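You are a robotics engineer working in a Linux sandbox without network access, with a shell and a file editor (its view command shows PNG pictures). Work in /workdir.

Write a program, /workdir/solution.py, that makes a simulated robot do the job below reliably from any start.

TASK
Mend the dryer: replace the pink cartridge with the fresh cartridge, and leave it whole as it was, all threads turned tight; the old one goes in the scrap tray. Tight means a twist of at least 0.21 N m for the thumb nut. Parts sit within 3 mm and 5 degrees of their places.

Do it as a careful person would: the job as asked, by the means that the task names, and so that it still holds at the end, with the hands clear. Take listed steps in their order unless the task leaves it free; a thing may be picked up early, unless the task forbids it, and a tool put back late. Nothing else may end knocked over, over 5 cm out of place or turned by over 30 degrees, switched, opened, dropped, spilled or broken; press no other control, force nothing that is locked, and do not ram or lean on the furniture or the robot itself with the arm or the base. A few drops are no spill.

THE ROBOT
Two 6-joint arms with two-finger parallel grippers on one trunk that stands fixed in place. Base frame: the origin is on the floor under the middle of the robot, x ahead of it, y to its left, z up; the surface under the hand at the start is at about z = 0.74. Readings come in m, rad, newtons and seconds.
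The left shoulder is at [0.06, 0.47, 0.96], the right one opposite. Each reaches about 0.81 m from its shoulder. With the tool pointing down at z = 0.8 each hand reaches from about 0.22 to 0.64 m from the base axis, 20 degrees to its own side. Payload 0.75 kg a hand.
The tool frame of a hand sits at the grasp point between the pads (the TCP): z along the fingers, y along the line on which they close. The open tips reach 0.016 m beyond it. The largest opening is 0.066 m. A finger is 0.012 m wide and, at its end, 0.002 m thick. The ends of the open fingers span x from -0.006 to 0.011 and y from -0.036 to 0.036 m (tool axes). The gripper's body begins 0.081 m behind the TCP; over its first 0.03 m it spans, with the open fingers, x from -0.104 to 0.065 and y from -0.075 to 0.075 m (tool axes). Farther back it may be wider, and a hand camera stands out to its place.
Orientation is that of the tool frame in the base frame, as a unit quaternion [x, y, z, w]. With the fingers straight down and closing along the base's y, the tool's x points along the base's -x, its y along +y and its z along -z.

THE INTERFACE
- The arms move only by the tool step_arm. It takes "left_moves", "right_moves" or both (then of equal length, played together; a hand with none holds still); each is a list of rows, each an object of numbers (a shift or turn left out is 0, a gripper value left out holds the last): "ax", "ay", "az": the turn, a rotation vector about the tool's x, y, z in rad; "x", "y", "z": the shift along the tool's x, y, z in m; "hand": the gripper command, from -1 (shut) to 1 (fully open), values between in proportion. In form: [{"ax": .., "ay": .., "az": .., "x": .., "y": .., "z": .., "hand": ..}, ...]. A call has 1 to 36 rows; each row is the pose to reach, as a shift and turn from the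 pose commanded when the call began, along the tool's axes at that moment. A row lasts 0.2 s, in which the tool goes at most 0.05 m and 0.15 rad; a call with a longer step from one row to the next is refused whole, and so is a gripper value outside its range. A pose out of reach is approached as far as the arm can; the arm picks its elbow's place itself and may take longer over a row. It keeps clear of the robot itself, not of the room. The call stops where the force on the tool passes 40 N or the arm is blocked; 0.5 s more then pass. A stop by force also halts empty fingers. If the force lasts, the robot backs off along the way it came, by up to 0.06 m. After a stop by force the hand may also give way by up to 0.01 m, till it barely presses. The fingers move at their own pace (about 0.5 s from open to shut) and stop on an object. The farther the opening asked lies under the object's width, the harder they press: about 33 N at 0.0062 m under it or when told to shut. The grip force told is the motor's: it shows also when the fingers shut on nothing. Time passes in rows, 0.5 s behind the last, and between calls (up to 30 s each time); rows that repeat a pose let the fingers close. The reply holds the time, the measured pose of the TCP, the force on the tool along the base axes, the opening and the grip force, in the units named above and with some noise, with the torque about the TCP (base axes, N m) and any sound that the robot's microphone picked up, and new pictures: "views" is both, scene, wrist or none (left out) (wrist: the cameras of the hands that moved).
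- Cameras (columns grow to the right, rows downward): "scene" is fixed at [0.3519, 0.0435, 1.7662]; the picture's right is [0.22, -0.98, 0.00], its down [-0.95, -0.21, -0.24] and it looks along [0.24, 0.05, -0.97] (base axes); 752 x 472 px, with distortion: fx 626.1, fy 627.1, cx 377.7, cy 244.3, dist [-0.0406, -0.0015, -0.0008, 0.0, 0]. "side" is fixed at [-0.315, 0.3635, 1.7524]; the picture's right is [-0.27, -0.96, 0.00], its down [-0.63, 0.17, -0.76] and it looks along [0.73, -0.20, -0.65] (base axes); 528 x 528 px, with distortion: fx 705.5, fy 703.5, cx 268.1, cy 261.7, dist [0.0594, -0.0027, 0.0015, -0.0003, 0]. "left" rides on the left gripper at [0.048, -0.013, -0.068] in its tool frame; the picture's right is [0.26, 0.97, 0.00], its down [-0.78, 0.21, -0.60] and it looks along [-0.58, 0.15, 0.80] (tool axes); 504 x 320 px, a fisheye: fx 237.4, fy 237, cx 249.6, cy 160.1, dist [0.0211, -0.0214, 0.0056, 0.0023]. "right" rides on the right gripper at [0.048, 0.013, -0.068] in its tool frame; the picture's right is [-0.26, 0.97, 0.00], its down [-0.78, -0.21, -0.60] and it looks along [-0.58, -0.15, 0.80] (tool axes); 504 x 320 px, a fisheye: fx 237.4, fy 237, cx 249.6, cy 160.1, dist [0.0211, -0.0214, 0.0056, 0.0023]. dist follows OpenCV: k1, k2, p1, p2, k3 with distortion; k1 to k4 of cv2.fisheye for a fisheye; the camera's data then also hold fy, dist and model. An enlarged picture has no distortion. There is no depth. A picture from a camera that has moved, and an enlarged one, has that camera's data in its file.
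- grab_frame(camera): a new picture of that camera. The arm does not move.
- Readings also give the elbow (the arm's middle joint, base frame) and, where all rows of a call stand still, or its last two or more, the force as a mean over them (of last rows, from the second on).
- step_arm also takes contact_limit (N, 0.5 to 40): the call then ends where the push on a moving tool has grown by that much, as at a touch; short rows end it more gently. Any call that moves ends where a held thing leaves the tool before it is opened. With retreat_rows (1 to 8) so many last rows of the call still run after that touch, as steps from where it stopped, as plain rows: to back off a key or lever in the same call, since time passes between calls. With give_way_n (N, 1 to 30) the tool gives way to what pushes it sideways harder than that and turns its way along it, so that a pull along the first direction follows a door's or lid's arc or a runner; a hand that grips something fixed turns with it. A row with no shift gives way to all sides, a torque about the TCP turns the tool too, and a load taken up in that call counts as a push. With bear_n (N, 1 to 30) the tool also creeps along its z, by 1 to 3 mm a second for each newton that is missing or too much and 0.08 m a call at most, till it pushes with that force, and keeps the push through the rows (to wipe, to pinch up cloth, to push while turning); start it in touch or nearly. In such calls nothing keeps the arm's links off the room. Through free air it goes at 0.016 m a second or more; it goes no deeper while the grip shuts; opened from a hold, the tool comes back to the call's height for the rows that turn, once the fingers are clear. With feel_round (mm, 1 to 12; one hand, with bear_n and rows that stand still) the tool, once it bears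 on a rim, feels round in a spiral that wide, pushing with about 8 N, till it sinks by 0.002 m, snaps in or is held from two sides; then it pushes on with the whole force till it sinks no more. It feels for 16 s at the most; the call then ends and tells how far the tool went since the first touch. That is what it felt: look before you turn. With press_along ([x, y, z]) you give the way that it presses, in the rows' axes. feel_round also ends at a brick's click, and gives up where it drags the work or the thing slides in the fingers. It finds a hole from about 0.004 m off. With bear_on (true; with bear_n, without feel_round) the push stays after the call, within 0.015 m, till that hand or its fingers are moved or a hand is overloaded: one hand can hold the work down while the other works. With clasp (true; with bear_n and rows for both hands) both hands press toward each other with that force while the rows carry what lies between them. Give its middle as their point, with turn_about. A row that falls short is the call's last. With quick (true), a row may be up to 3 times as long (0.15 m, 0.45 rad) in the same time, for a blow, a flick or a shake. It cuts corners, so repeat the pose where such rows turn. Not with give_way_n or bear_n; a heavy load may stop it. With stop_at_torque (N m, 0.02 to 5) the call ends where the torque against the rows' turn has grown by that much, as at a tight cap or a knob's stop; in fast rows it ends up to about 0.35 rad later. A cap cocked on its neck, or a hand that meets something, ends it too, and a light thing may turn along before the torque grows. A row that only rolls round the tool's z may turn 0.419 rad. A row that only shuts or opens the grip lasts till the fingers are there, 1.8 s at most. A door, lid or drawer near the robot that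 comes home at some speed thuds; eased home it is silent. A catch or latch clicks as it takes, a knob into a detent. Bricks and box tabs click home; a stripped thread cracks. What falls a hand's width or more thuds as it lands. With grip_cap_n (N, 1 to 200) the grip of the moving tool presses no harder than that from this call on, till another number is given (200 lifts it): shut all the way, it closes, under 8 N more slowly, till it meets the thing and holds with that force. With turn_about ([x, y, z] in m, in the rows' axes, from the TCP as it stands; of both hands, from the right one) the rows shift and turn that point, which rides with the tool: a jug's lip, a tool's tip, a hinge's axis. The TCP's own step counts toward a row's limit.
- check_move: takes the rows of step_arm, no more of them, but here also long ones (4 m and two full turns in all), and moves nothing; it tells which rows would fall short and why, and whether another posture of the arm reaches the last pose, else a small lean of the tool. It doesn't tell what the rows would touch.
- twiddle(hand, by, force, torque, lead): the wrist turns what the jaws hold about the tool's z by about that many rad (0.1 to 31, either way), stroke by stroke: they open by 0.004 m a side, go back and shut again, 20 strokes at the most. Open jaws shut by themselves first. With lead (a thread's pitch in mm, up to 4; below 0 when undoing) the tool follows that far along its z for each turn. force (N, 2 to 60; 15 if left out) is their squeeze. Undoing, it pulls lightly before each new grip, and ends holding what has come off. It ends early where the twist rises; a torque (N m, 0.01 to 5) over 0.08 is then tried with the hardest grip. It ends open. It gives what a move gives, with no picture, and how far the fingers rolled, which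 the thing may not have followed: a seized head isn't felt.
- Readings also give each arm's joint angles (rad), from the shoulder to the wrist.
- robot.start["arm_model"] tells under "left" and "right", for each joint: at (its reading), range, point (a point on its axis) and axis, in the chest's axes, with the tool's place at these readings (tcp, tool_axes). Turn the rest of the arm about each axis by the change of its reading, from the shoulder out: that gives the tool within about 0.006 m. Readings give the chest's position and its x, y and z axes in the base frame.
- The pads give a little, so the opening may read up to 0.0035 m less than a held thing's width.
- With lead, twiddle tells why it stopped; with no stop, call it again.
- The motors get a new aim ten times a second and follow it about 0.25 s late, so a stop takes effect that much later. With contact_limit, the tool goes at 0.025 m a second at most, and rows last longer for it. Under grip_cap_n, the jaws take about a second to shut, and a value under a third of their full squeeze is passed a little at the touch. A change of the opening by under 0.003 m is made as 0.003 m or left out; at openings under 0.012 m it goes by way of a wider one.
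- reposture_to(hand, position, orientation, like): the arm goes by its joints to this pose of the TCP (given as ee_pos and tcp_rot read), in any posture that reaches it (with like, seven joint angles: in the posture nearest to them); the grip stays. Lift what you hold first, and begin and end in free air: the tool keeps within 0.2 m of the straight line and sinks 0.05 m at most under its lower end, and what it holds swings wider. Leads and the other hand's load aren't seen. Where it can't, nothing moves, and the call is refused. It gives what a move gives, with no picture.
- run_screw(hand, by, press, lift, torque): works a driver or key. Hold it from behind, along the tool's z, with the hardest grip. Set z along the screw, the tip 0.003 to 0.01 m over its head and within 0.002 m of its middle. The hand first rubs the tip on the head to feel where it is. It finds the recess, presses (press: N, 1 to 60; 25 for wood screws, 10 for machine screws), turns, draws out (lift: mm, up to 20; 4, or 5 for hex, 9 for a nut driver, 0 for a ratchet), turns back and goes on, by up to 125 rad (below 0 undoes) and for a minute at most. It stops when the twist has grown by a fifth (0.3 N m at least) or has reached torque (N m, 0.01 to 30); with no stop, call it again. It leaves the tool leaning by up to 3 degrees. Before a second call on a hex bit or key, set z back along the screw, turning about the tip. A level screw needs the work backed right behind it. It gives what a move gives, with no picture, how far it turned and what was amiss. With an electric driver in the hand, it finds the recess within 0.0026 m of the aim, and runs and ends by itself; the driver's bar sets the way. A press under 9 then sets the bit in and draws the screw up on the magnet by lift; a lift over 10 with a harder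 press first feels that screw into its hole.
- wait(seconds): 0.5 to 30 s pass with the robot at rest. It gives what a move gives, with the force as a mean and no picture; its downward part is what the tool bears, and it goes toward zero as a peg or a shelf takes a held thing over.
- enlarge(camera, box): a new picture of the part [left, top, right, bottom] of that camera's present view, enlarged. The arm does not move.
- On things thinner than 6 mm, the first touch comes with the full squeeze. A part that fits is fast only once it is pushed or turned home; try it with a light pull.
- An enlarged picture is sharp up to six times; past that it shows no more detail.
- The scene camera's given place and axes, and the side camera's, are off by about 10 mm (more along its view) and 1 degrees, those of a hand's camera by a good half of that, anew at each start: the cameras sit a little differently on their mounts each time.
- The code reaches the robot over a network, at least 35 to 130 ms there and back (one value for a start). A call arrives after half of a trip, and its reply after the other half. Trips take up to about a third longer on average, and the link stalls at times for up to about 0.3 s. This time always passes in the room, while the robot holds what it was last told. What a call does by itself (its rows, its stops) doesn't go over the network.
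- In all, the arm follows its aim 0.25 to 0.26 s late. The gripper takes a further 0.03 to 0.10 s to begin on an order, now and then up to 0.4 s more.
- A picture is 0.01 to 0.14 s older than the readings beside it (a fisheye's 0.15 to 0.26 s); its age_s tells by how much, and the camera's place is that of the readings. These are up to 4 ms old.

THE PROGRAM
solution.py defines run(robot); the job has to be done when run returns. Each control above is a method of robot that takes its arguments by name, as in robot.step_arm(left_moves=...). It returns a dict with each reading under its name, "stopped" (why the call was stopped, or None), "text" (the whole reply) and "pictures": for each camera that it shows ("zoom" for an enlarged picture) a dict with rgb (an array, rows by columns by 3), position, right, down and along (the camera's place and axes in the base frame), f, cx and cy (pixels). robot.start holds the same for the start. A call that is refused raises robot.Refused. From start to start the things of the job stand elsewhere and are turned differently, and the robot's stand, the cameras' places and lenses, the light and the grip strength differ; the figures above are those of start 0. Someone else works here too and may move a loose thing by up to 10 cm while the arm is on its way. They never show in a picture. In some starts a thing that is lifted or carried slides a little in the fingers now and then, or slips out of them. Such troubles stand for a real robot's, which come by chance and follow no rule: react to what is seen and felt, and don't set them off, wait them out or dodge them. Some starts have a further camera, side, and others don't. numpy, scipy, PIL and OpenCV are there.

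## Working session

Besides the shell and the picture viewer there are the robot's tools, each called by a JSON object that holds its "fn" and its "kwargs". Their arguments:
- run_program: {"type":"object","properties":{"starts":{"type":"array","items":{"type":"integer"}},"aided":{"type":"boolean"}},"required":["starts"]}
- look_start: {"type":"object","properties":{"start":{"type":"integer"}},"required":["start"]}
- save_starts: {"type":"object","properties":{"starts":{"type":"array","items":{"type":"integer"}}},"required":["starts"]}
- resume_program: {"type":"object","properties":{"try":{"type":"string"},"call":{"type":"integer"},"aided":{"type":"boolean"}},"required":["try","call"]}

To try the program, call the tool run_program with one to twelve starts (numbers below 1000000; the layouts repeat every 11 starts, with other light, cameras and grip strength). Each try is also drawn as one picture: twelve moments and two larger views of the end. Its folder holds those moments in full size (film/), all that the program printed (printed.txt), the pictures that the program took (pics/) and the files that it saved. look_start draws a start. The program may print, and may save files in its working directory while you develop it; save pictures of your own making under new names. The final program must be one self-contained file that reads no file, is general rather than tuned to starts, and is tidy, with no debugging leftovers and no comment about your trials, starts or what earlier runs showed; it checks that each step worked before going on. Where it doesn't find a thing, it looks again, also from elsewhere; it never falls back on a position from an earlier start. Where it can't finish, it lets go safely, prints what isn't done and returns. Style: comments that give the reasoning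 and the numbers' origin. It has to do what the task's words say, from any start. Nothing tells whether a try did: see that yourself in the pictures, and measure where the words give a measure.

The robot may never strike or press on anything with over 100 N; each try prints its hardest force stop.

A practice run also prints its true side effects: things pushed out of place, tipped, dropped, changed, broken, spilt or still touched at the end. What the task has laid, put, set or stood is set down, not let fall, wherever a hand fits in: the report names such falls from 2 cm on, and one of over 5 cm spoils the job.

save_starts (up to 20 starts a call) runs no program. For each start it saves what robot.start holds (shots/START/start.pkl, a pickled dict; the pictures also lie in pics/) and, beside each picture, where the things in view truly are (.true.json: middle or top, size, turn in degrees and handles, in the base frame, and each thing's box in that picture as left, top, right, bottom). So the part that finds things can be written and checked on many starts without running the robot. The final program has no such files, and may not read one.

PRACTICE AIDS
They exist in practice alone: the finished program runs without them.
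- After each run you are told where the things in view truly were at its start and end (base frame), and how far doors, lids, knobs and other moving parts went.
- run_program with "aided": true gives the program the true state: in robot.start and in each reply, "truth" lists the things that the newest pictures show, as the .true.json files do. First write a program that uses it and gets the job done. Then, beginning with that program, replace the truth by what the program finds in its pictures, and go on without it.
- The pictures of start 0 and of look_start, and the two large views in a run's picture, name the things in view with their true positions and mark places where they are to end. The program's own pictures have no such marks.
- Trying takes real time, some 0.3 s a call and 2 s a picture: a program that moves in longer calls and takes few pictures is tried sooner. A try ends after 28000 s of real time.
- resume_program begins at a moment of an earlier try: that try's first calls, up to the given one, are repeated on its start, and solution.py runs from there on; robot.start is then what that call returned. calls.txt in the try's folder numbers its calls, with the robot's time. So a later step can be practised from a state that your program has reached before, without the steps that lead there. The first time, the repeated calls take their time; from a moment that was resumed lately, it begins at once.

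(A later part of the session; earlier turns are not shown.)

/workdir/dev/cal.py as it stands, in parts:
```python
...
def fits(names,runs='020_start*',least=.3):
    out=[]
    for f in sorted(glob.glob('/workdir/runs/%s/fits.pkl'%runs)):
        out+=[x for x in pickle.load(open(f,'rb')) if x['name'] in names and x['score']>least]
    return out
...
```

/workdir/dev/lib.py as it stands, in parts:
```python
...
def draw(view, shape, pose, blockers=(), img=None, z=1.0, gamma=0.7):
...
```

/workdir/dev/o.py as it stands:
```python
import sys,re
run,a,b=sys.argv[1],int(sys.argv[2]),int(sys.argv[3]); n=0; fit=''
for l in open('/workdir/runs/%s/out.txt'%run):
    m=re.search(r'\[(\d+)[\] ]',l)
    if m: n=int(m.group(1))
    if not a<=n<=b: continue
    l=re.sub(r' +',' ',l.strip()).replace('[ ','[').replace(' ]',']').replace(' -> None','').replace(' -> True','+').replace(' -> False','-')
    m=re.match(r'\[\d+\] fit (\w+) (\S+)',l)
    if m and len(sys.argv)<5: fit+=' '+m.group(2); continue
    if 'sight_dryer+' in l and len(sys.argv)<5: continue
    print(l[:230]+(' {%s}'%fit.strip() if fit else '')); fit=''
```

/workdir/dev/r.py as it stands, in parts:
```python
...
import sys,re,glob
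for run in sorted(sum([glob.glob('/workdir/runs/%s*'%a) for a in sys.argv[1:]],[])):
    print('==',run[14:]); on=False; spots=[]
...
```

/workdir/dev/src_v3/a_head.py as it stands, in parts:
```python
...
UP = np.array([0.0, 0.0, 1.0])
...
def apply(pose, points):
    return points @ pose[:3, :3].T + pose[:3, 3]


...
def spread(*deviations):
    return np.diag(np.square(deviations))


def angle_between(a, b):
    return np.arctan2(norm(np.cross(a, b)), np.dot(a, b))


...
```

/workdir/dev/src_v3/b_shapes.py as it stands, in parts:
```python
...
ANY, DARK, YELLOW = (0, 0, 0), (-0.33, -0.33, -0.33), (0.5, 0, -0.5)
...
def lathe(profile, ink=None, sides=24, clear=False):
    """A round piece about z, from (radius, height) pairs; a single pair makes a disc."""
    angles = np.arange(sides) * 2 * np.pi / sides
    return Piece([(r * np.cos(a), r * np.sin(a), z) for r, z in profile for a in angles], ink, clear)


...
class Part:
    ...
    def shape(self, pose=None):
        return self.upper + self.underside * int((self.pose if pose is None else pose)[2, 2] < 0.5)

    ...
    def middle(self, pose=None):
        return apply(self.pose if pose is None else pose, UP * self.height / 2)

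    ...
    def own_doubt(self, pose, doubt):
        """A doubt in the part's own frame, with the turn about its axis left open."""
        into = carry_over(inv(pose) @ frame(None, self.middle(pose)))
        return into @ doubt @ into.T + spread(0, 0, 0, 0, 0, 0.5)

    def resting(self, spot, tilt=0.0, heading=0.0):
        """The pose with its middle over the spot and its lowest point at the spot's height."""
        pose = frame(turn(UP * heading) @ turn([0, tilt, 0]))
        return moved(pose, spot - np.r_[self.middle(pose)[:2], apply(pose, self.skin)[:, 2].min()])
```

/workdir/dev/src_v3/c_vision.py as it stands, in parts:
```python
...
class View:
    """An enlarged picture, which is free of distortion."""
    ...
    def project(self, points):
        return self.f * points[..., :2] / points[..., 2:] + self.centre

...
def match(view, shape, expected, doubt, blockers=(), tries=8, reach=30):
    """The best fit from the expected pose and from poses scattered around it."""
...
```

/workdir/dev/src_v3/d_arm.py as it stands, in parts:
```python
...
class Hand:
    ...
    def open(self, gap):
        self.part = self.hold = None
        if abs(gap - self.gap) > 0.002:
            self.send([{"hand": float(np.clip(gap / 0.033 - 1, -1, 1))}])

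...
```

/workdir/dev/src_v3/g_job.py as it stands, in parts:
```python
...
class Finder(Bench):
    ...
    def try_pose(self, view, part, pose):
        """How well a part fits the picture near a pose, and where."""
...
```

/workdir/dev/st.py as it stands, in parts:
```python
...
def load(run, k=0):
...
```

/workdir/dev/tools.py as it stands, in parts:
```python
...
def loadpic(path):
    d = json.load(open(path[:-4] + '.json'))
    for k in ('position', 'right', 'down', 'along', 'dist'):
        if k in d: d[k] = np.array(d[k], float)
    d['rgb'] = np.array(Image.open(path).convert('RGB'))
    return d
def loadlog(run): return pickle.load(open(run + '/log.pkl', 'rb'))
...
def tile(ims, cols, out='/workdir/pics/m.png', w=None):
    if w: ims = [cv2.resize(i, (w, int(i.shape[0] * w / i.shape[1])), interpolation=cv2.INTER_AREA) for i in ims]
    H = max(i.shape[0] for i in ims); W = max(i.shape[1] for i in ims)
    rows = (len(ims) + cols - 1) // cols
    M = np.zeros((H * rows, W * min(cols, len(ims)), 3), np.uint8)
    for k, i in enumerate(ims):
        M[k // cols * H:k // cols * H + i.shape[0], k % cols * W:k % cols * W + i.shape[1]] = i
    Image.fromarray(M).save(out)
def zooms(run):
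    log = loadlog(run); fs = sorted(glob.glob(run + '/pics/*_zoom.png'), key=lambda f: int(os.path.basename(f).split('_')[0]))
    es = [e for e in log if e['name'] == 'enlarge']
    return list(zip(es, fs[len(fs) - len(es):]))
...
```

View /workdir/runs/027_start12/film.png

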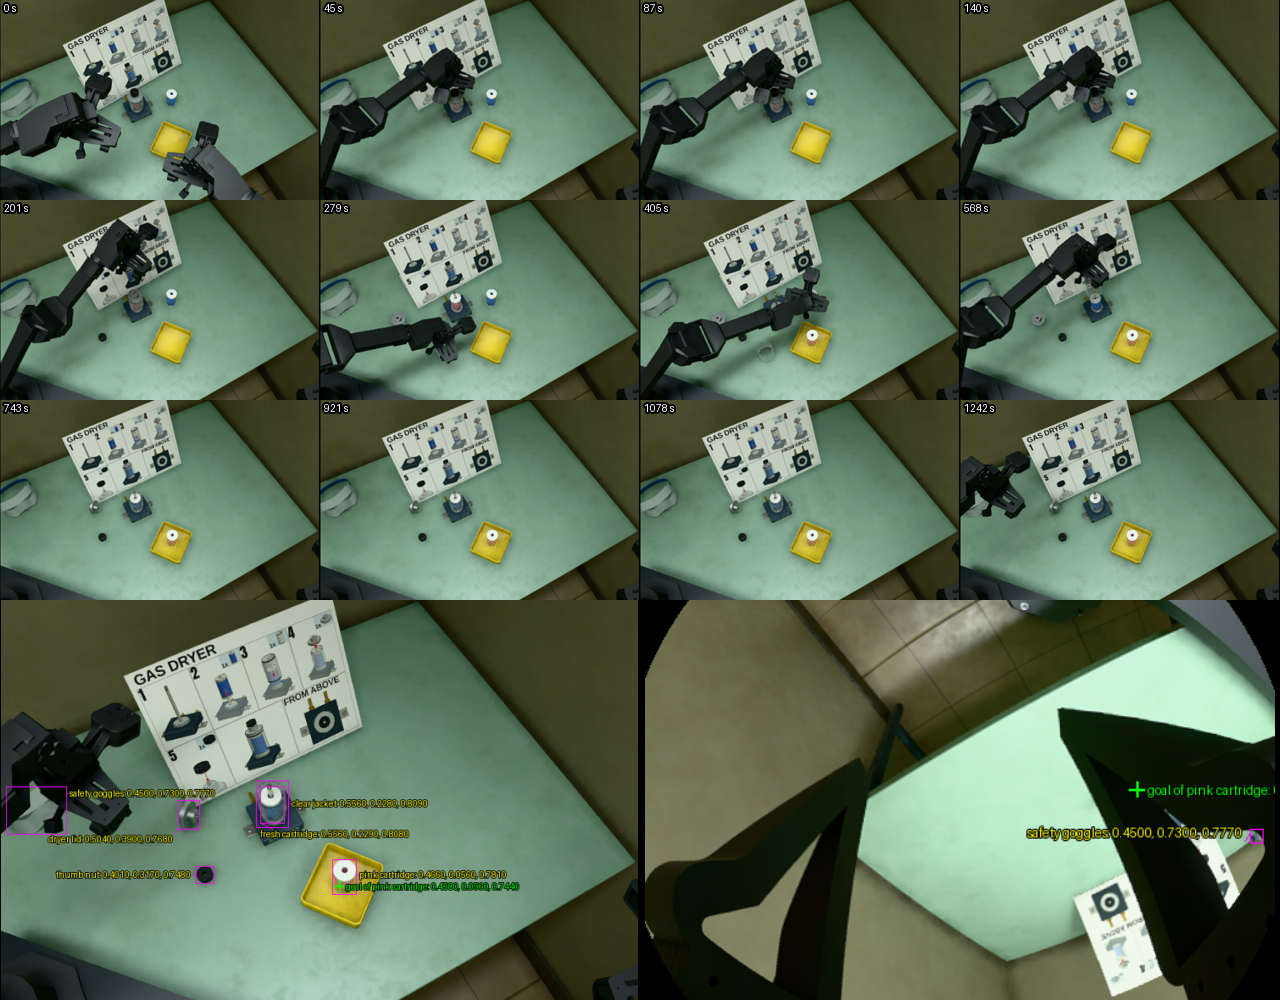

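```bash
cd /workdir && python3 dev/o.py 027_start12 405 470 | cut -c1-200; ls runs/027_start12/pics | sed -n 1,400p | tr '\n' ' ' | cut -c1-100; ls runs/027_start12/dbg | tr '\n' ' '
```

```text
[412] lower- foot [1.9 -0.4 23.2] tilt [0.2 -0.2] dz 5.1 2.7 2.2 2.0 2.1 0.8 0.1 0.0 0.1 lat 3.6 4.6 2.5 0.6 1.3 1.4 1.2 1.6 1.7
[414] sight_hold+ pinch [0.9 -0.2 12.4] tilt [1.3 -0.6] gap 54.9 {0.37}
[420] sight_part jacket [0. 0. 24.2] tilt 0.0 err [-1.2 -2.2 -1.7 7. -1.2 -1.6] {0.53 0.05 0.36}
[420] secure+
[420 t602] bring lid rod
[420] plan -> Leg(0.08 left lean 0 rod[555. 227.6 848.])
[420 t602] pick lid left lean 0
[424] sight_part lid [-113. 212. -0.1] tilt 0.1 err [0.6 -0.2 -1.3 5. 1.3 -2.] {0.30}
[428] sight_part lid [-113. 212.7 -0.2] tilt 0.1 err [0.6 -0.8 -1.1 4.7 1.5 -2.2] {0.33}
[435] sight_hold+ pinch [2.4 -0. 12.6] tilt [1.2 0.2] gap 25.3 {0.34 0.34}
[435 t623] mount L
[436] STOP stopped in row 6 (left hand): the held thing left the tool; the commanded pose is now the measured one
Trying again: the lid slipped out
[436 t626] get_clear L lid
[438 t629] get_clear R lid
[438 t629] search lid
[441] spot lid 0.18 [507. 389. 759.] tilt 137
[442] spot lid 0.14 [593. 331. 767.] tilt 139
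[443] spot lid 0.00 [635. 104. 762.] tilt 136
[444] spot lid 0.10 [386. 307. 756.] tilt 135
[445] spot lid 0.25 [481. 56. 749.] tilt 134
[446] spot lid 0.08 [645. 553. 753.] tilt 137
[446] search rod [555. 228. 862.] tilt 0 (22s)
Trying again: the lid is not where it was {0.56 -0.34 0.27}
[450 t668] get_clear L lid
[451 t672] get_clear R lid
[451 t672] search lid
[455] spot lid 0.00 [633. 107. 761.] tilt 136
[456] spot lid 0.15 [591. 329. 766.] tilt 135
[457] spot lid 0.18 [507. 389. 759.] tilt 137
[458] spot lid 0.28 [483. 56. 744.] tilt 133
[459] spot lid 0.12 [497. 86. 768.] tilt 134
[460] spot lid 0.19 [671. 258. 763.] tilt 135
[464] spot lid 0.23 [654. 267. 758.] tilt 134
[465] spot lid 0.06 [494. 379. 736.] tilt 135
[466] spot lid 0.16 [580. 334. 772.] tilt 135
[467] spot lid 0.14 [403. 305. 739.] tilt 136
[468] spot lid 0.15 [856. 143. 770.] tilt 132
[469] spot lid 0.26 [978. 145. 753.] tilt 136
[469] search fallen [966. 149. 760.] tilt 136 (43s)
Trying again: no hand can take the lid where it has to go
[469 t707] get_clear L lid
[469 t707] get_clear R lid
[469 t707] search lid
000_left.json 000_left.png 000_right.json 000_right.png 000_scene.json 000_scene.png 000_side.json 0
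005.jpg 009.jpg 014.jpg 020.jpg 093.jpg 097.jpg 114.jpg 118.jpg 123.jpg 128.jpg 132.jpg 135.jpg 153.jpg 157.jpg 162.jpg 169.jpg 172.jpg 187.jpg 190.jpg 196.jpg 208.jpg 209.jpg 210.jpg 211.jpg 215.jpg 221.jpg 227.jpg 231.jpg 249.jpg 252.jpg 258.jpg 265.jpg 268.jpg 272.jpg 291.jpg 294.jpg 299.jpg 305.jpg 308.jpg 315.jpg 319.jpg 351.jpg 357.jpg 360.jpg 365.jpg 370.jpg 373.jpg 377.jpg 382.jpg 385.jpg 388.jpg 414.jpg 420.jpg 424.jpg 428.jpg 435.jpg 441.jpg 442.jpg 443.jpg 444.jpg 445.jpg 446.jpg 450.jpg 455.jpg 456.jpg 457.jpg 458.jpg 459.jpg 460.jpg 464.jpg 465.jpg 466.jpg 467.jpg 468.jpg 469.jpg 472.jpg 473.jpg 474.jpg 475.jpg 476.jpg 477.jpg 481.jpg 482.jpg 483.jpg 484.jpg 485.jpg 486.jpg 489.jpg 490.jpg 491.jpg 492.jpg 493.jpg 494.jpg 498.jpg 499.jpg 500.jpg 501.jpg 502.jpg 503.jpg 506.jpg 507.jpg 508.jpg 509.jpg 510.jpg 511.jpg 515.jpg 516.jpg 517.jpg 518.jpg 519.jpg 520.jpg 523.jpg 524.jpg 525.jpg 526.jpg 527.jpg 528.jpg 532.jpg 533.jpg 534.jpg 535.jpg 536.jpg 537.jpg 540.jpg 541.jpg 542.jpg 543.jpg 544.jpg 545.jpg 549.jpg 550.jpg 551.jpg 552.jpg 553.jpg 554.jpg 557.jpg 558.jpg 559.jpg 560.jpg 561.jpg 562.jpg 566.jpg 567.jpg 568.jpg 569.jpg 570.jpg 571.jpg 574.jpg 575.jpg 576.jpg 577.jpg 578.jpg 579.jpg 583.jpg 584.jpg 585.jpg 586.jpg 587.jpg 588.jpg 591.jpg 592.jpg 593.jpg 594.jpg 595.jpg 596.jpg 600.jpg 601.jpg 602.jpg 603.jpg 604.jpg 605.jpg 608.jpg 609.jpg 610.jpg 611.jpg 612.jpg 613.jpg 617.jpg 618.jpg 619.jpg 620.jpg 621.jpg 622.jpg 625.jpg 626.jpg 627.jpg 628.jpg 629.jpg 630.jpg 634.jpg 635.jpg 636.jpg 637.jpg 638.jpg 639.jpg 642.jpg 643.jpg 644.jpg 645.jpg 646.jpg 647.jpg 651.jpg 652.jpg 653.jpg 654.jpg 655.jpg 656.jpg 
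```

```bash
cd /workdir && python3 dev/o.py 027_start16 205 262 | cut -c1-220; python3 dev/o.py 027_start12 180 215 | cut -c1-220; cat dev/tools.py dev/lib.py
```

```text
[213] sight_hold+ pinch [0.2 0. 9.5] tilt [-6.7 0.2] gap 38.9 {0.54}
[216] sight_hold+ pinch [0.2 0. 9.5] tilt [-6.7 0.2] gap 38.9 {0.53}
[216 t312] set_down L tray[481.2 10.3 744.]
Trying again: the pink cartridge sits too crooked in the fingers for its place
[216 t312] get_clear L pink
[216 t312] set_down L table[360. 120. 740.]
[219] sight_hold+ pinch [0.2 0.1 9.5] tilt [-6.7 0.1] gap 38.9 {0.63}
[223] lower+ foot [-195.6 -111. 13.3] tilt [0.1 0.5] dz 3.2 lat 0.4
[230] lower- foot [-194.6 -112. 0.5] tilt [-0.4 0.9] dz 3.2 4.4 3.9 0.8 0.4 0.1 -0.0 lat 1.1 1.0 0.8 0.8 1.0 2.1 2.2
[235] sight_part pink [-194.8 -111.9 0.] tilt 0.0 err [-0.1 1.2 0.1 -1.6 0.6 1.3] {0.47}
[235 t340] get_clear R pink
[235 t340] search pink
[239] spot pink cartridge 0.57 [357. 113. 795.] tilt 1
[239] search table [359. 117. 778.] tilt 0
[239] plan -> Leg(1.29 left lean 25 tray[496.3 -6.3 744.])
[239 t348] pick pink left lean 25
Trying again: the pink cartridge is not where it was {0.03 -0.07}
[243 t362] get_clear L pink
[244 t365] get_clear R pink
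[244 t365] search pink
[248] spot pink cartridge 0.56 [315. 66. 795.] tilt 1
[248] search table [316. 69. 778.] tilt 0
[248] plan -> Leg(1.22 left lean 25 tray[496.3 -6.3 744.])
[248 t373] pick pink left lean 25
[252] sight_part pink [-240.8 -160.9 -0.1] tilt 0.0 err [-0.1 0.8 1.8 -1.2 -0.3 1.3] {0.57}
[260] sight_part pink [-241. -161. -0.1] tilt 0.1 err [0.7 1.4 1.8 -1. -0.4 1.2] {0.64}
[182] lower- foot [-191.9 -29.4 1.6] tilt [-0.9 0.6] dz 3.6 3.8 3.0 0.0 0.3 0.6 0.1 lat 1.6 0.3 0.6 0.3 0.7 2.2 3.4
[187] sight_part jacket [-193.5 -28.4 0.1] tilt 0.1 err [0.8 -0.9 -2.8 5.8 -1.6 -1.8] {0.37}
[187 t291] bring pink tray
[187] plan -> Leg(0.27 left lean 0 tray[458.2 57.2 744.])
[187 t291] pick pink left lean 0
[190] sight_part pink [-0.8 0.3 32.1] tilt 0.0 err [-1.1 -1.3 -3.5 7.1 -1.1 -2.] {0.52 0.44}
[196] sight_part pink [0.3 -0. 31.9] tilt 0.0 err [-1. -1.5 -2.8 7.1 -0.4 -2.7] {0.49 0.42}
[202] STOP stopped in row 8 (left hand): the held thing left the tool; the commanded pose is now the measured one
Trying again: the pink cartridge slipped out
[202 t313] get_clear L pink
[204 t316] get_clear R pink
[204 t316] search pink
[208] spot pink cartridge 0.29 [559. 304. 755.] tilt 91
[209] spot pink cartridge 0.08 [412. 395. 789.] tilt 2
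[210] spot pink cartridge 0.19 [638. 264. 748.] tilt 91
[211] spot pink cartridge 0.05 [380. 315. 763.] tilt 89
[211] search rod [555. 228. 809.] tilt 0 (12s)
[211] plan -> Leg(0.11 left lean 0 tray[458.2 57.2 744.])
[211 t327] pick pink left lean 0
[215] sight_part pink [-0.8 0.6 32.2] tilt 0.0 err [-1.1 -1.7 -3.3 7. -1.1 -1.8] {0.54 0.50}
import numpy as np, json, pickle, cv2, glob, os
from PIL import Image
np.set_printoptions(precision=4, suppress=True, linewidth=170)
def loadpic(path):
    d = json.load(open(path[:-4] + '.json'))
    for k in ('position', 'right', 'down', 'along', 'dist'):
        if k in d: d[k] = np.array(d[k], float)
    d['rgb'] = np.array(Image.open(path).convert('RGB'))
    return d
def loadlog(run): return pickle.load(open(run + '/log.pkl', 'rb'))
def back(p, uv, z):
    d = p['along'] + p['right'] * (uv[0] - p['cx']) / p['f'] + p['down'] * (uv[1] - p['cy']) / p['f']
    return p['position'] + d * (z - p['position'][2]) / d[2]
def tile(ims, cols, out='/workdir/pics/m.png', w=None):
    if w: ims = [cv2.resize(i, (w, int(i.shape[0] * w / i.shape[1])), interpolation=cv2.INTER_AREA) for i in ims]
    H = max(i.shape[0] for i in ims); W = max(i.shape[1] for i in ims)
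    rows = (len(ims) + cols - 1) // cols
    M = np.zeros((H * rows, W * min(cols, len(ims)), 3), np.uint8)
    for k, i in enumerate(ims):
        M[k // cols * H:k // cols * H + i.shape[0], k % cols * W:k % cols * W + i.shape[1]] = i
    Image.fromarray(M).save(out)
def zooms(run):
    log = loadlog(run); fs = sorted(glob.glob(run + '/pics/*_zoom.png'), key=lambda f: int(os.path.basename(f).split('_')[0]))
    es = [e for e in log if e['name'] == 'enlarge']
    return list(zip(es, fs[len(fs) - len(es):]))
def plot(x, y, c=None, size=(310, 280), ylim=None, xlim=None, title='', line=False):
    x, y = np.asarray(x, float), np.asarray(y, float); W, H = size; im = np.full((H, W, 3), 255, np.uint8)
    xl = xlim or (x.min(), x.max() + 1e-9); yl = ylim or (y.min(), y.max() + 1e-9)
    px = lambda v: 38 + (v - xl[0]) / (xl[1] - xl[0]) * (W - 46); py = lambda v: H - 18 - (v - yl[0]) / (yl[1] - yl[0]) * (H - 34)
    def ticks(a, b):
        s = 10 ** np.floor(np.log10((b - a) / 3)); s *= [k for k in (1, 2, 5, 10) if (b - a) / (s * k) < 8][0]; return np.arange(np.ceil(a / s), np.floor(b / s) + 1) * s
    for t in ticks(*xl): cv2.line(im, (int(px(t)), 14), (int(px(t)), H - 18), (220,) * 3); cv2.putText(im, '%g' % round(t, 4), (int(px(t)) - 10, H - 4), 0, .35, (0, 0, 0))
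    for t in ticks(*yl): cv2.line(im, (38, int(py(t))), (W - 8, int(py(t))), (220,) * 3); cv2.putText(im, '%g' % round(t, 4), (1, int(py(t)) + 4), 0, .35, (0, 0, 0))
    for k, (a, b) in enumerate(zip(px(x), py(y))):
        col = (0, 0, 0) if c is None else tuple(int(v) for v in c[k]); cv2.circle(im, (int(a), int(b)), 2, col, -1)
        if line and k: cv2.line(im, (int(px(x[k - 1])), int(py(y[k - 1]))), (int(a), int(b)), col)
    cv2.putText(im, title, (40, 11), 0, .4, (0, 0, 0)); return im
import sys, glob, time
from tools import *
for f in sorted(glob.glob('/workdir/src/[a-g]_*.py')): exec(compile(open(f).read(), f, 'exec'))
def draw(view, shape, pose, blockers=(), img=None, z=1.0, gamma=0.7):
    if img is None: img = cv2.resize((255*(view.rgb/255)**gamma).astype(np.uint8), None, fx=z, fy=z, interpolation=cv2.INTER_CUBIC)
    rim = outline(view, shape, pose, blockers)
    if not len(rim.points): return img
    px = view.project(apply(pose, rim.points)); o, m = edges_across(view, px, rim, 4)
    s = (m*np.exp(-.5*o**2)).max(1)
    for q, w in zip(px, s):
        cv2.circle(img, tuple(np.round(((q+.5)*z-.5)*8).astype(int)), 8, (0,255,0) if w>.3 else (255,0,0), -1, cv2.LINE_AA, 3)
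    return img
```

```bash
cd /workdir/dev && cat > z.py <<'E'
# z.py run n...: raw zoom pictures of these calls, tiled
from tools import *
import sys
Z={e['n']:f for e,f in zooms('/workdir/runs/'+sys.argv[1])}
ims=[(255*(loadpic(Z[int(n)])['rgb']/255)**.75).astype(np.uint8) for n in sys.argv[2:]]
tile(ims,min(3,len(ims)) if len(ims)!=4 else 2)
E
python3 z.py 027_start12 441 457 465 435
```

```text
(no output)
```

View /workdir/pics/m.png

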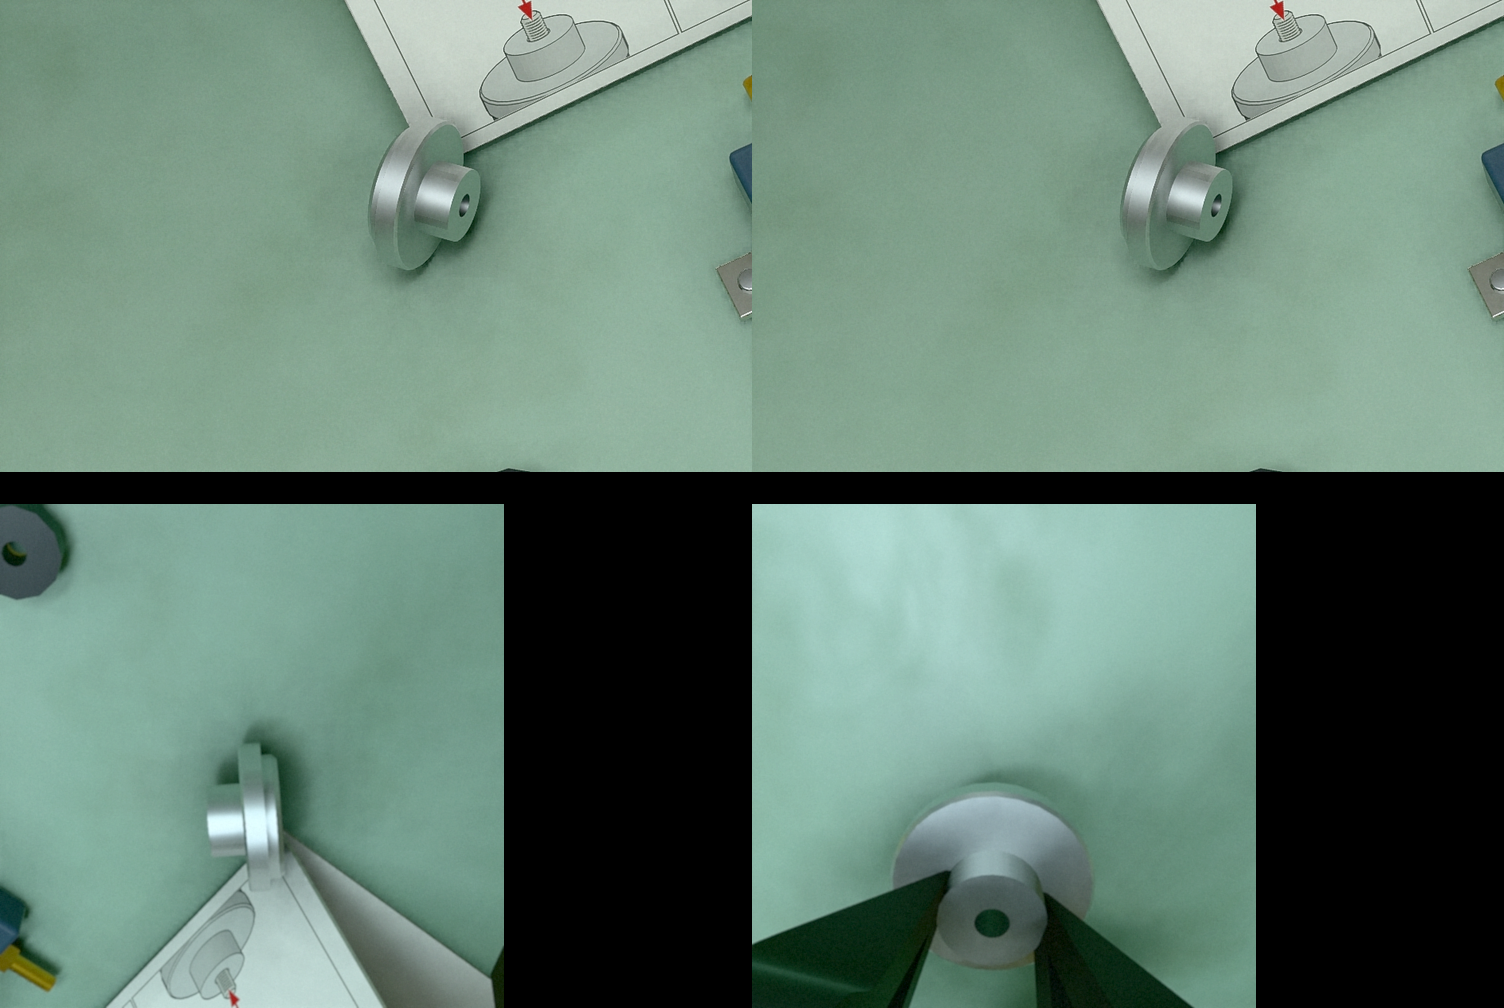

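```bash
cd /workdir/dev && cat > t44.py <<'E'
from tools import *
for run in sorted(glob.glob('/workdir/runs/0*')):
    if not os.path.exists(run+'/log.pkl') or '026_' in run: continue
    log=loadlog(run)
    for i,e in enumerate(log):
        s=e['rep'].get('stopped') or ''
        if 'left the tool' in s:
            side='left' if 'left_moves' in e['kw'] else 'right'
            k=max(j for j in range(i) if any(r.get('hand',0)<-.9 for r in log[j]['kw'].get(side+'_moves',[])))
            print(run[14:],e['n'],side,'at',e['rep'][side+'_ee_pos'],'gripped at',log[k]['rep'][side+'_ee_pos'],'gap',log[k]['rep'][side+'_finger_gap'],'dt %.1f'%(e['rep']['clock']-log[k]['rep']['clock']))
E
python3 t44.py
cat > t45.py <<'E'
from st import *
run='/workdir/runs/027_start12'; j=load('027_start12',6); Z={e['n']:f for e,f in zooms(run)}
for p,v in zip(j.parts,pickle.load(open(run+'/state_420.pkl','rb'))['parts']): p.pose,p.on_rod=v[:2]
view=View(loadpic(Z[441]),j.survey.view.pose); ims=[]
res=[]
for h in np.arange(24)*np.pi/12:
    s,p=j.try_pose(view,j.lid,j.lid.resting(np.array([.507,.389,.74]),np.pi/2,h)); res.append((s,p))
res.sort(key=lambda r:-r[0]); print([round(r[0],2) for r in res]); p=res[0][1]; print(j.lid.middle(p),np.degrees(angle_between(p[:3,2],UP)))
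im=draw(view,j.lid.shape(p),inv(view.pose)@p,z=3)[270:900,1000:1600]
im2=cv2.imread(run+'/dbg/424.jpg')[...,::-1]
tile([im,cv2.resize(im2,None,fx=1.5,fy=1.5)],2)
E
OMP_NUM_THREADS=1 python3 t45.py
```

```text
007_start0 68 left at [0.4894, 0.253, 0.9017] gripped at [0.5536, 0.2344, 0.8866] gap 0.0295 dt 7.4
007_start0 90 left at [0.5482, 0.2373, 0.9104] gripped at [0.5535, 0.2345, 0.8444] gap 0.0542 dt 4.0
007_start0 115 left at [0.5413, 0.2403, 0.9098] gripped at [0.5544, 0.2342, 0.8379] gap 0.0542 dt 4.5
[np.float64(0.4), np.float64(0.38), np.float64(0.37), np.float64(0.24), np.float64(0.23), np.float64(0.18), np.float64(0.17), np.float64(0.16), np.float64(0.16), np.float64(0.15), np.float64(0.13), np.float64(0.12), np.float64(0.12), np.float64(0.12), np.float64(0.12), np.float64(0.11), np.float64(0.1), np.float64(0.09), np.float64(0.09), np.float64(0.08), np.float64(0.06), np.float64(0.06), np.float64(0.05), np.float64(-0.2)]
[0.5061 0.3906 0.7602] 89.945181384397Traceback (most recent call last):
  File "/workdir/dev/t44.py", line 9, in <module>
    k=max(j for j in range(i) if any(r.get('hand',0)<-.9 for r in log[j]['kw'].get(side+'_moves',[])))
ValueError: max() iterable argument is empty
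```

```bash
cd /workdir/dev && sed -i "s/for run in sorted(glob.glob('\/workdir\/runs\/0\*')):/for run in sorted(glob.glob('\/workdir\/runs\/0[2-9]*')):/; s/k=max(j for j in range(i) if \(.*\))$/k=max([0]+[j for j in range(i) if \1])/" t44.py && python3 t44.py
```

```text
020_start2 166 left at [0.3813, 0.2748, 0.8441] gripped at [0.5577, 0.2316, 0.8469] gap 0.0546 dt 10.6
020_start5 190 left at [0.5544, 0.2303, 0.8985] gripped at [0.5563, 0.2287, 0.838] gap 0.0392 dt 2.9
020_start6 125 left at [0.4844, 0.2982, 0.9283] gripped at [0.4877, 0.2979, 0.8799] gap 0.0252 dt 2.7
021_start5 588 left at [0.3979, 0.2811, 0.916] gripped at [0.4035, 0.2788, 0.7729] gap 0.0254 dt 5.7
025_start9 118 left at [0.49, 0.3004, 0.9229] gripped at [0.4914, 0.3003, 0.8826] gap 0.0254 dt 2.4
025_start9 185 left at [0.344, 0.3627, 0.8693] gripped at [0.4901, 0.2999, 0.8465] gap 0.0536 dt 12.6
027_start12 202 left at [0.5586, 0.2278, 0.8965] gripped at [0.5599, 0.228, 0.8435] gap 0.039 dt 2.5
027_start12 436 left at [0.4683, 0.4247, 0.9412] gripped at [0.444, 0.4418, 0.7736] gap 0.0253 dt 6.2
```

View /workdir/pics/m.png

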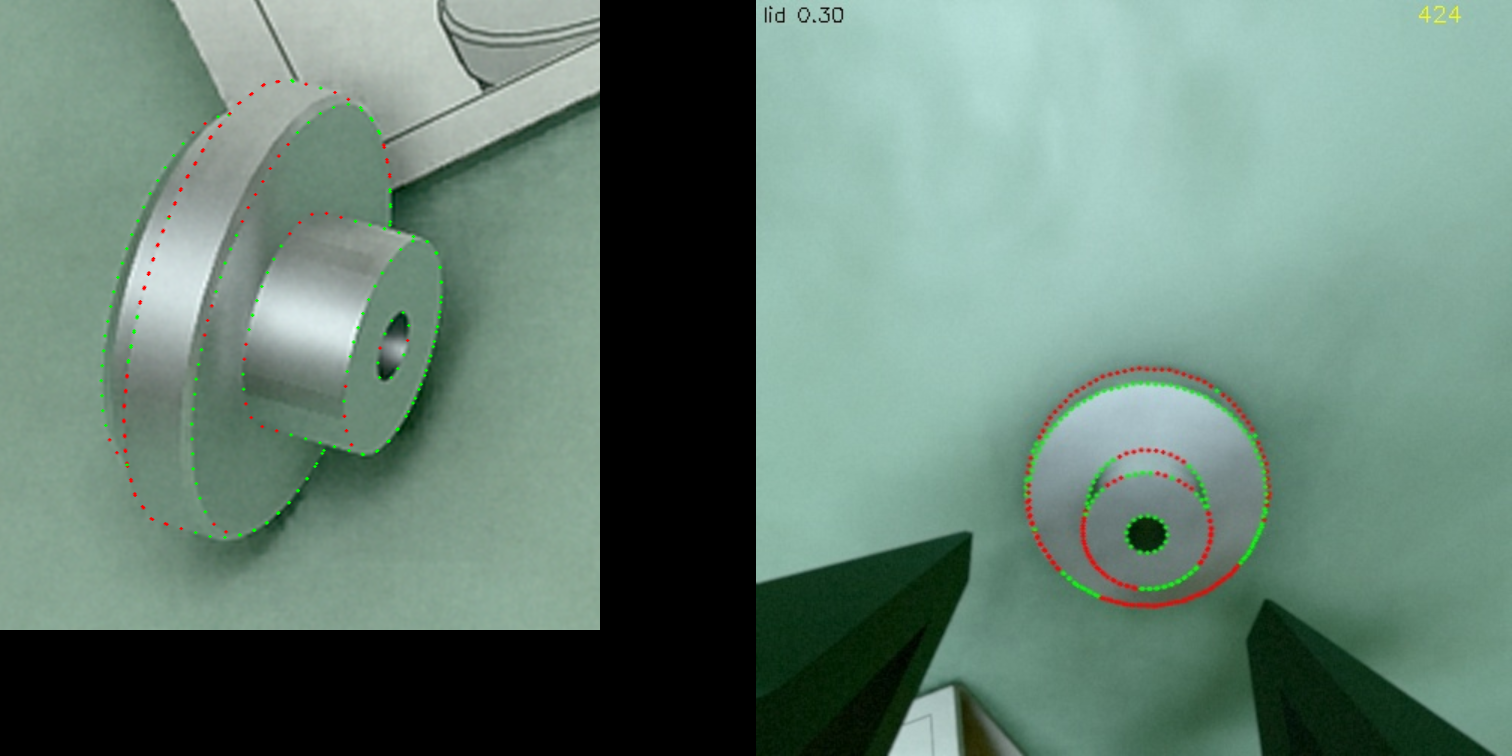

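```bash
cd /workdir/dev && cat > t46.py <<'E'
from tools import *
import sys,collections
D=collections.defaultdict(list)
for run in sorted(sum([glob.glob('/workdir/runs/%s*'%a) for a in sys.argv[1:]],[])):
    F=pickle.load(open(run+'/fits.pkl','rb')); last={}
    for f in F: last[(f['n'],f['name'],f['held'])]=f
    for (n,name,held),f in last.items(): D[(name,held)].append((round(f['score'],2),run[14:]+':%d'%n))
for k,v in sorted(D.items()):
    v.sort(); s=np.array([x[0] for x in v]); print(k,len(v),np.percentile(s,[5,25,50,95]).round(2),' '.join('%.2f@%s'%(a,b.replace('_start','/')) for a,b in v[:7]))
E
python3 t46.py 021 025 027; cat bundle.py | head -60
```

```text
('base', False) 538 [0.52 0.6  0.66 0.76] 0.28@021/6:142 0.35@021/0:492 0.41@021/4:302 0.42@021/4:155 0.44@021/4:373 0.44@027/12:221 0.48@021/5:486
('cart', False) 138 [0.38 0.48 0.54 0.66] -0.07@027/16:243 0.31@021/4:186 0.33@021/1:261 0.35@021/5:231 0.36@021/5:206 0.38@021/4:180 0.38@025/7:186
('cart', True) 159 [0.5  0.55 0.61 0.7 ] 0.39@027/12:351 0.47@025/7:192 0.48@021/0:241 0.49@021/5:215 0.49@025/7:274 0.50@021/5:212 0.50@021/5:259
('dryer', True) 15 [0.39 0.45 0.52 0.54] 0.39@025/7:8 0.39@027/12:9 0.42@025/10:8 0.44@021/1:9 0.46@021/5:9 0.47@021/4:8 0.48@027/13:8
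('fingers', False) 19 [0.68 0.72 0.73 0.79] 0.67@021/6:5 0.68@021/4:5 0.68@025/3:5 0.70@021/0:221 0.71@025/8:5 0.72@021/5:5 0.72@025/9:5
('jacket', False) 95 [0.29 0.37 0.43 0.57] 0.21@025/9:361 0.24@025/9:423 0.28@025/9:293 0.28@025/9:310 0.28@027/12:162 0.30@021/5:486 0.30@025/7:283
('jacket', True) 122 [0.37 0.44 0.48 0.56] 0.35@025/7:164 0.35@025/7:293 0.36@021/4:367 0.36@025/7:296 0.37@021/5:569 0.37@025/10:375 0.37@027/12:414
('lid', False) 95 [0.29 0.4  0.46 0.54] 0.01@021/4:377 0.02@027/13:432 0.05@025/10:389 0.27@027/12:450 0.28@025/7:348 0.30@027/12:153 0.30@027/12:424
('lid', True) 125 [0.41 0.46 0.5  0.57] 0.33@027/12:135 0.34@025/7:357 0.34@027/12:435 0.37@027/13:130 0.38@025/7:129 0.41@021/2:436 0.41@021/4:405
('nut', False) 199 [0.56 0.62 0.66 0.71] 0.13@027/12:114 0.28@021/1:125 0.46@021/6:517 0.48@021/2:622 0.51@021/1:556 0.52@021/6:101 0.52@021/6:513
('nut', True) 122 [0.49 0.53 0.57 0.65] 0.36@021/5:848 0.46@021/6:528 0.47@025/10:466 0.47@025/10:486 0.47@027/16:103 0.48@021/6:88 0.49@021/5:788
from lib import *
def block(xs, ys, zs, ink=None, rounding=0.0):
    corners = np.array(list(itertools.product(xs, ys, zs)), float)
    ways = np.array([w for w in itertools.product((-1, 0, 1), repeat=3) if any(w)], float); ways /= norm(ways, axis=1)[:, None]
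    if not rounding: return Piece(corners, ink)
    points = []
    for corner in corners:
        out = np.sign(corner - corners.mean(0)); points.extend(corner + rounding * (ways[(ways * out >= 0).all(1)] - out))
    return Piece(points, ink)
src=open('/workdir/src/c_vision.py').read(); src=src[src.index('def outline'):src.index('def contrast')]
src=src.replace('def outline','def outline2').replace('(0, 8)','(0, 12)').replace('for piece in shape:','for k, piece in enumerate(shape):').replace('(len(points), 1))]','(len(points), 1)), np.full(len(a), k), a, b, share]').replace('found[:, 5:])','found[:, 5:8]), found[:, 8:]')
exec(src)
def bundle(fn, d0, items, sd, rounds=(2,1.5,1,1,.7,.7), names=None):
    d=np.array(d0,float); n=len(d); sd=np.array(sd,float)*np.ones(n)
    for width in rounds:
        N=n+6*len(items); H=np.zeros((N,N)); g=np.zeros(N); H[:n,:n]=np.diag(1/sd**2); g[:n]=(d0-d)/sd**2; sc=[]; per={}
        for i,it in enumerate(items):
            V,pose,bl,M,C,w=it[:6]; sh=fn(d,w); rim,idx=outline2(V,sh,pose,bl); k,a,b=idx[:,:3].astype(int).T; t=idx[:,3:]
            def pts(sh):
                allp=np.vstack([p.points for p in sh]); off=np.r_[0,np.cumsum([len(p.points) for p in sh])][k]
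                return allp[off+a]*(1-t)+allp[off+b]*t
            P=apply(pose,rim.points); o,m=edges_across(V,V.project(P),rim,3*width+2)
            pull=np.c_[rim.normals,-(rim.normals*P[:,:2]).sum(1)/P[:,2]]*V.f/P[:,2:]@pose[:3,:3]
            J=np.zeros((len(P),N)); J[:,n+6*i:n+6*i+6]=np.c_[pull,np.cross(rim.points,pull)]
            for j in range(n): J[:,j]=((pts(fn(d+np.eye(n)[j]*.02,w))-rim.points)*pull).sum(1)/.02
            like=m*np.exp(-.5*(o/width)**2); wt=like/(like.sum(1,keepdims=True)+.1)/(1+width**2/2)
            H+=J.T@(J*wt.sum(1)[:,None]); g+=J.T@(wt*o).sum(1); s=slice(n+6*i,n+6*i+6); H[s,s]+=inv(C); g[s]-=inv(C)@untwist(inv(M)@pose)
            q=(m*np.exp(-.5*o**2)).max(1); sc.append(q.mean())
            for kk in set(k): per.setdefault(kk,[]).extend(q[k==kk])
        x=np.linalg.solve(H,g)*1.3; d+=x[:n]
        for i,it in enumerate(items): it[1]=it[1]@twist(x[n+6*i:n+6*i+6])
    print('dims',d.round(2),'\n sd ',np.sqrt(np.diag(inv(H))[:n]).round(2),'\n scores',np.round(sc,2),'\n pieces',{int(k):round(np.mean(v),2) for k,v in per.items()})
    return d
def runviews(run):
    log=loadlog(run); out=[]
    for e,f in zooms(run):
        side=e['kw']['camera']
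        if side not in('left','right'): continue
        r=[x for x in log if x['n']<e['n'] and 'left_ee_pos' in x['rep']][-1]['rep']
        out.append((View(loadpic(f)),frame(Rotation.from_quat(r[side+'_tcp_rot']).as_matrix(),r[side+'_ee_pos']),r[side+'_finger_gap'],int(os.path.basename(f)[:3])))
    return out
```

```bash
cd /workdir/dev && cat > t47.py <<'E'
from bundle import *
from st import load
run='/workdir/runs/027_start12'; j=load('027_start12',6); Z={e['n']:f for e,f in zooms(run)}
def fn(d,w=0):
    r0,z0,r1,z1,z2,r2,z3,rb,z4,rh=d
    return [lathe([(r0-1,0),(r0,1),(r0,z0)]),lathe([(r1,z0),(r1,z2),(r2,z3)],ANY),lathe([(r2,z3)],ANY),lathe([(rb,z3),(rb,z4)],ANY),lathe([(rb,z4)],ANY),lathe([(rh,z4)],ANY)]
ims=[]
for n in (441,465):
    pic=loadpic(Z[n]); view=View(pic,j.survey.view.pose if n<460 else None)
    best=(-9,)
    for h in np.arange(24)*np.pi/12:
        P=j.lid.resting(np.array([.504,.39,.74]),np.pi/2,h); f=match(view,j.lid.shape(P),inv(view.pose)@P,j.lid.own_doubt(P,spread(.03,.03,.03,.1,.1,.15)),tries=6,reach=90)
        if f.score>best[0]: best=(f.score,f.pose,P)
    print(n,best[0]); c=view.project(apply(best[1],UP*.014)).astype(int); z=4
    im=draw(view,j.lid.shape(best[2]),best[1],z=z); ims.append(im[max(0,(c[1]-90)*z):(c[1]+90)*z,(c[0]-75)*z:(c[0]+75)*z])
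tile(ims,2)
E
OMP_NUM_THREADS=1 python3 t47.py
```

```text
441 0.4002771103887741
465 0.2968165888601664
```

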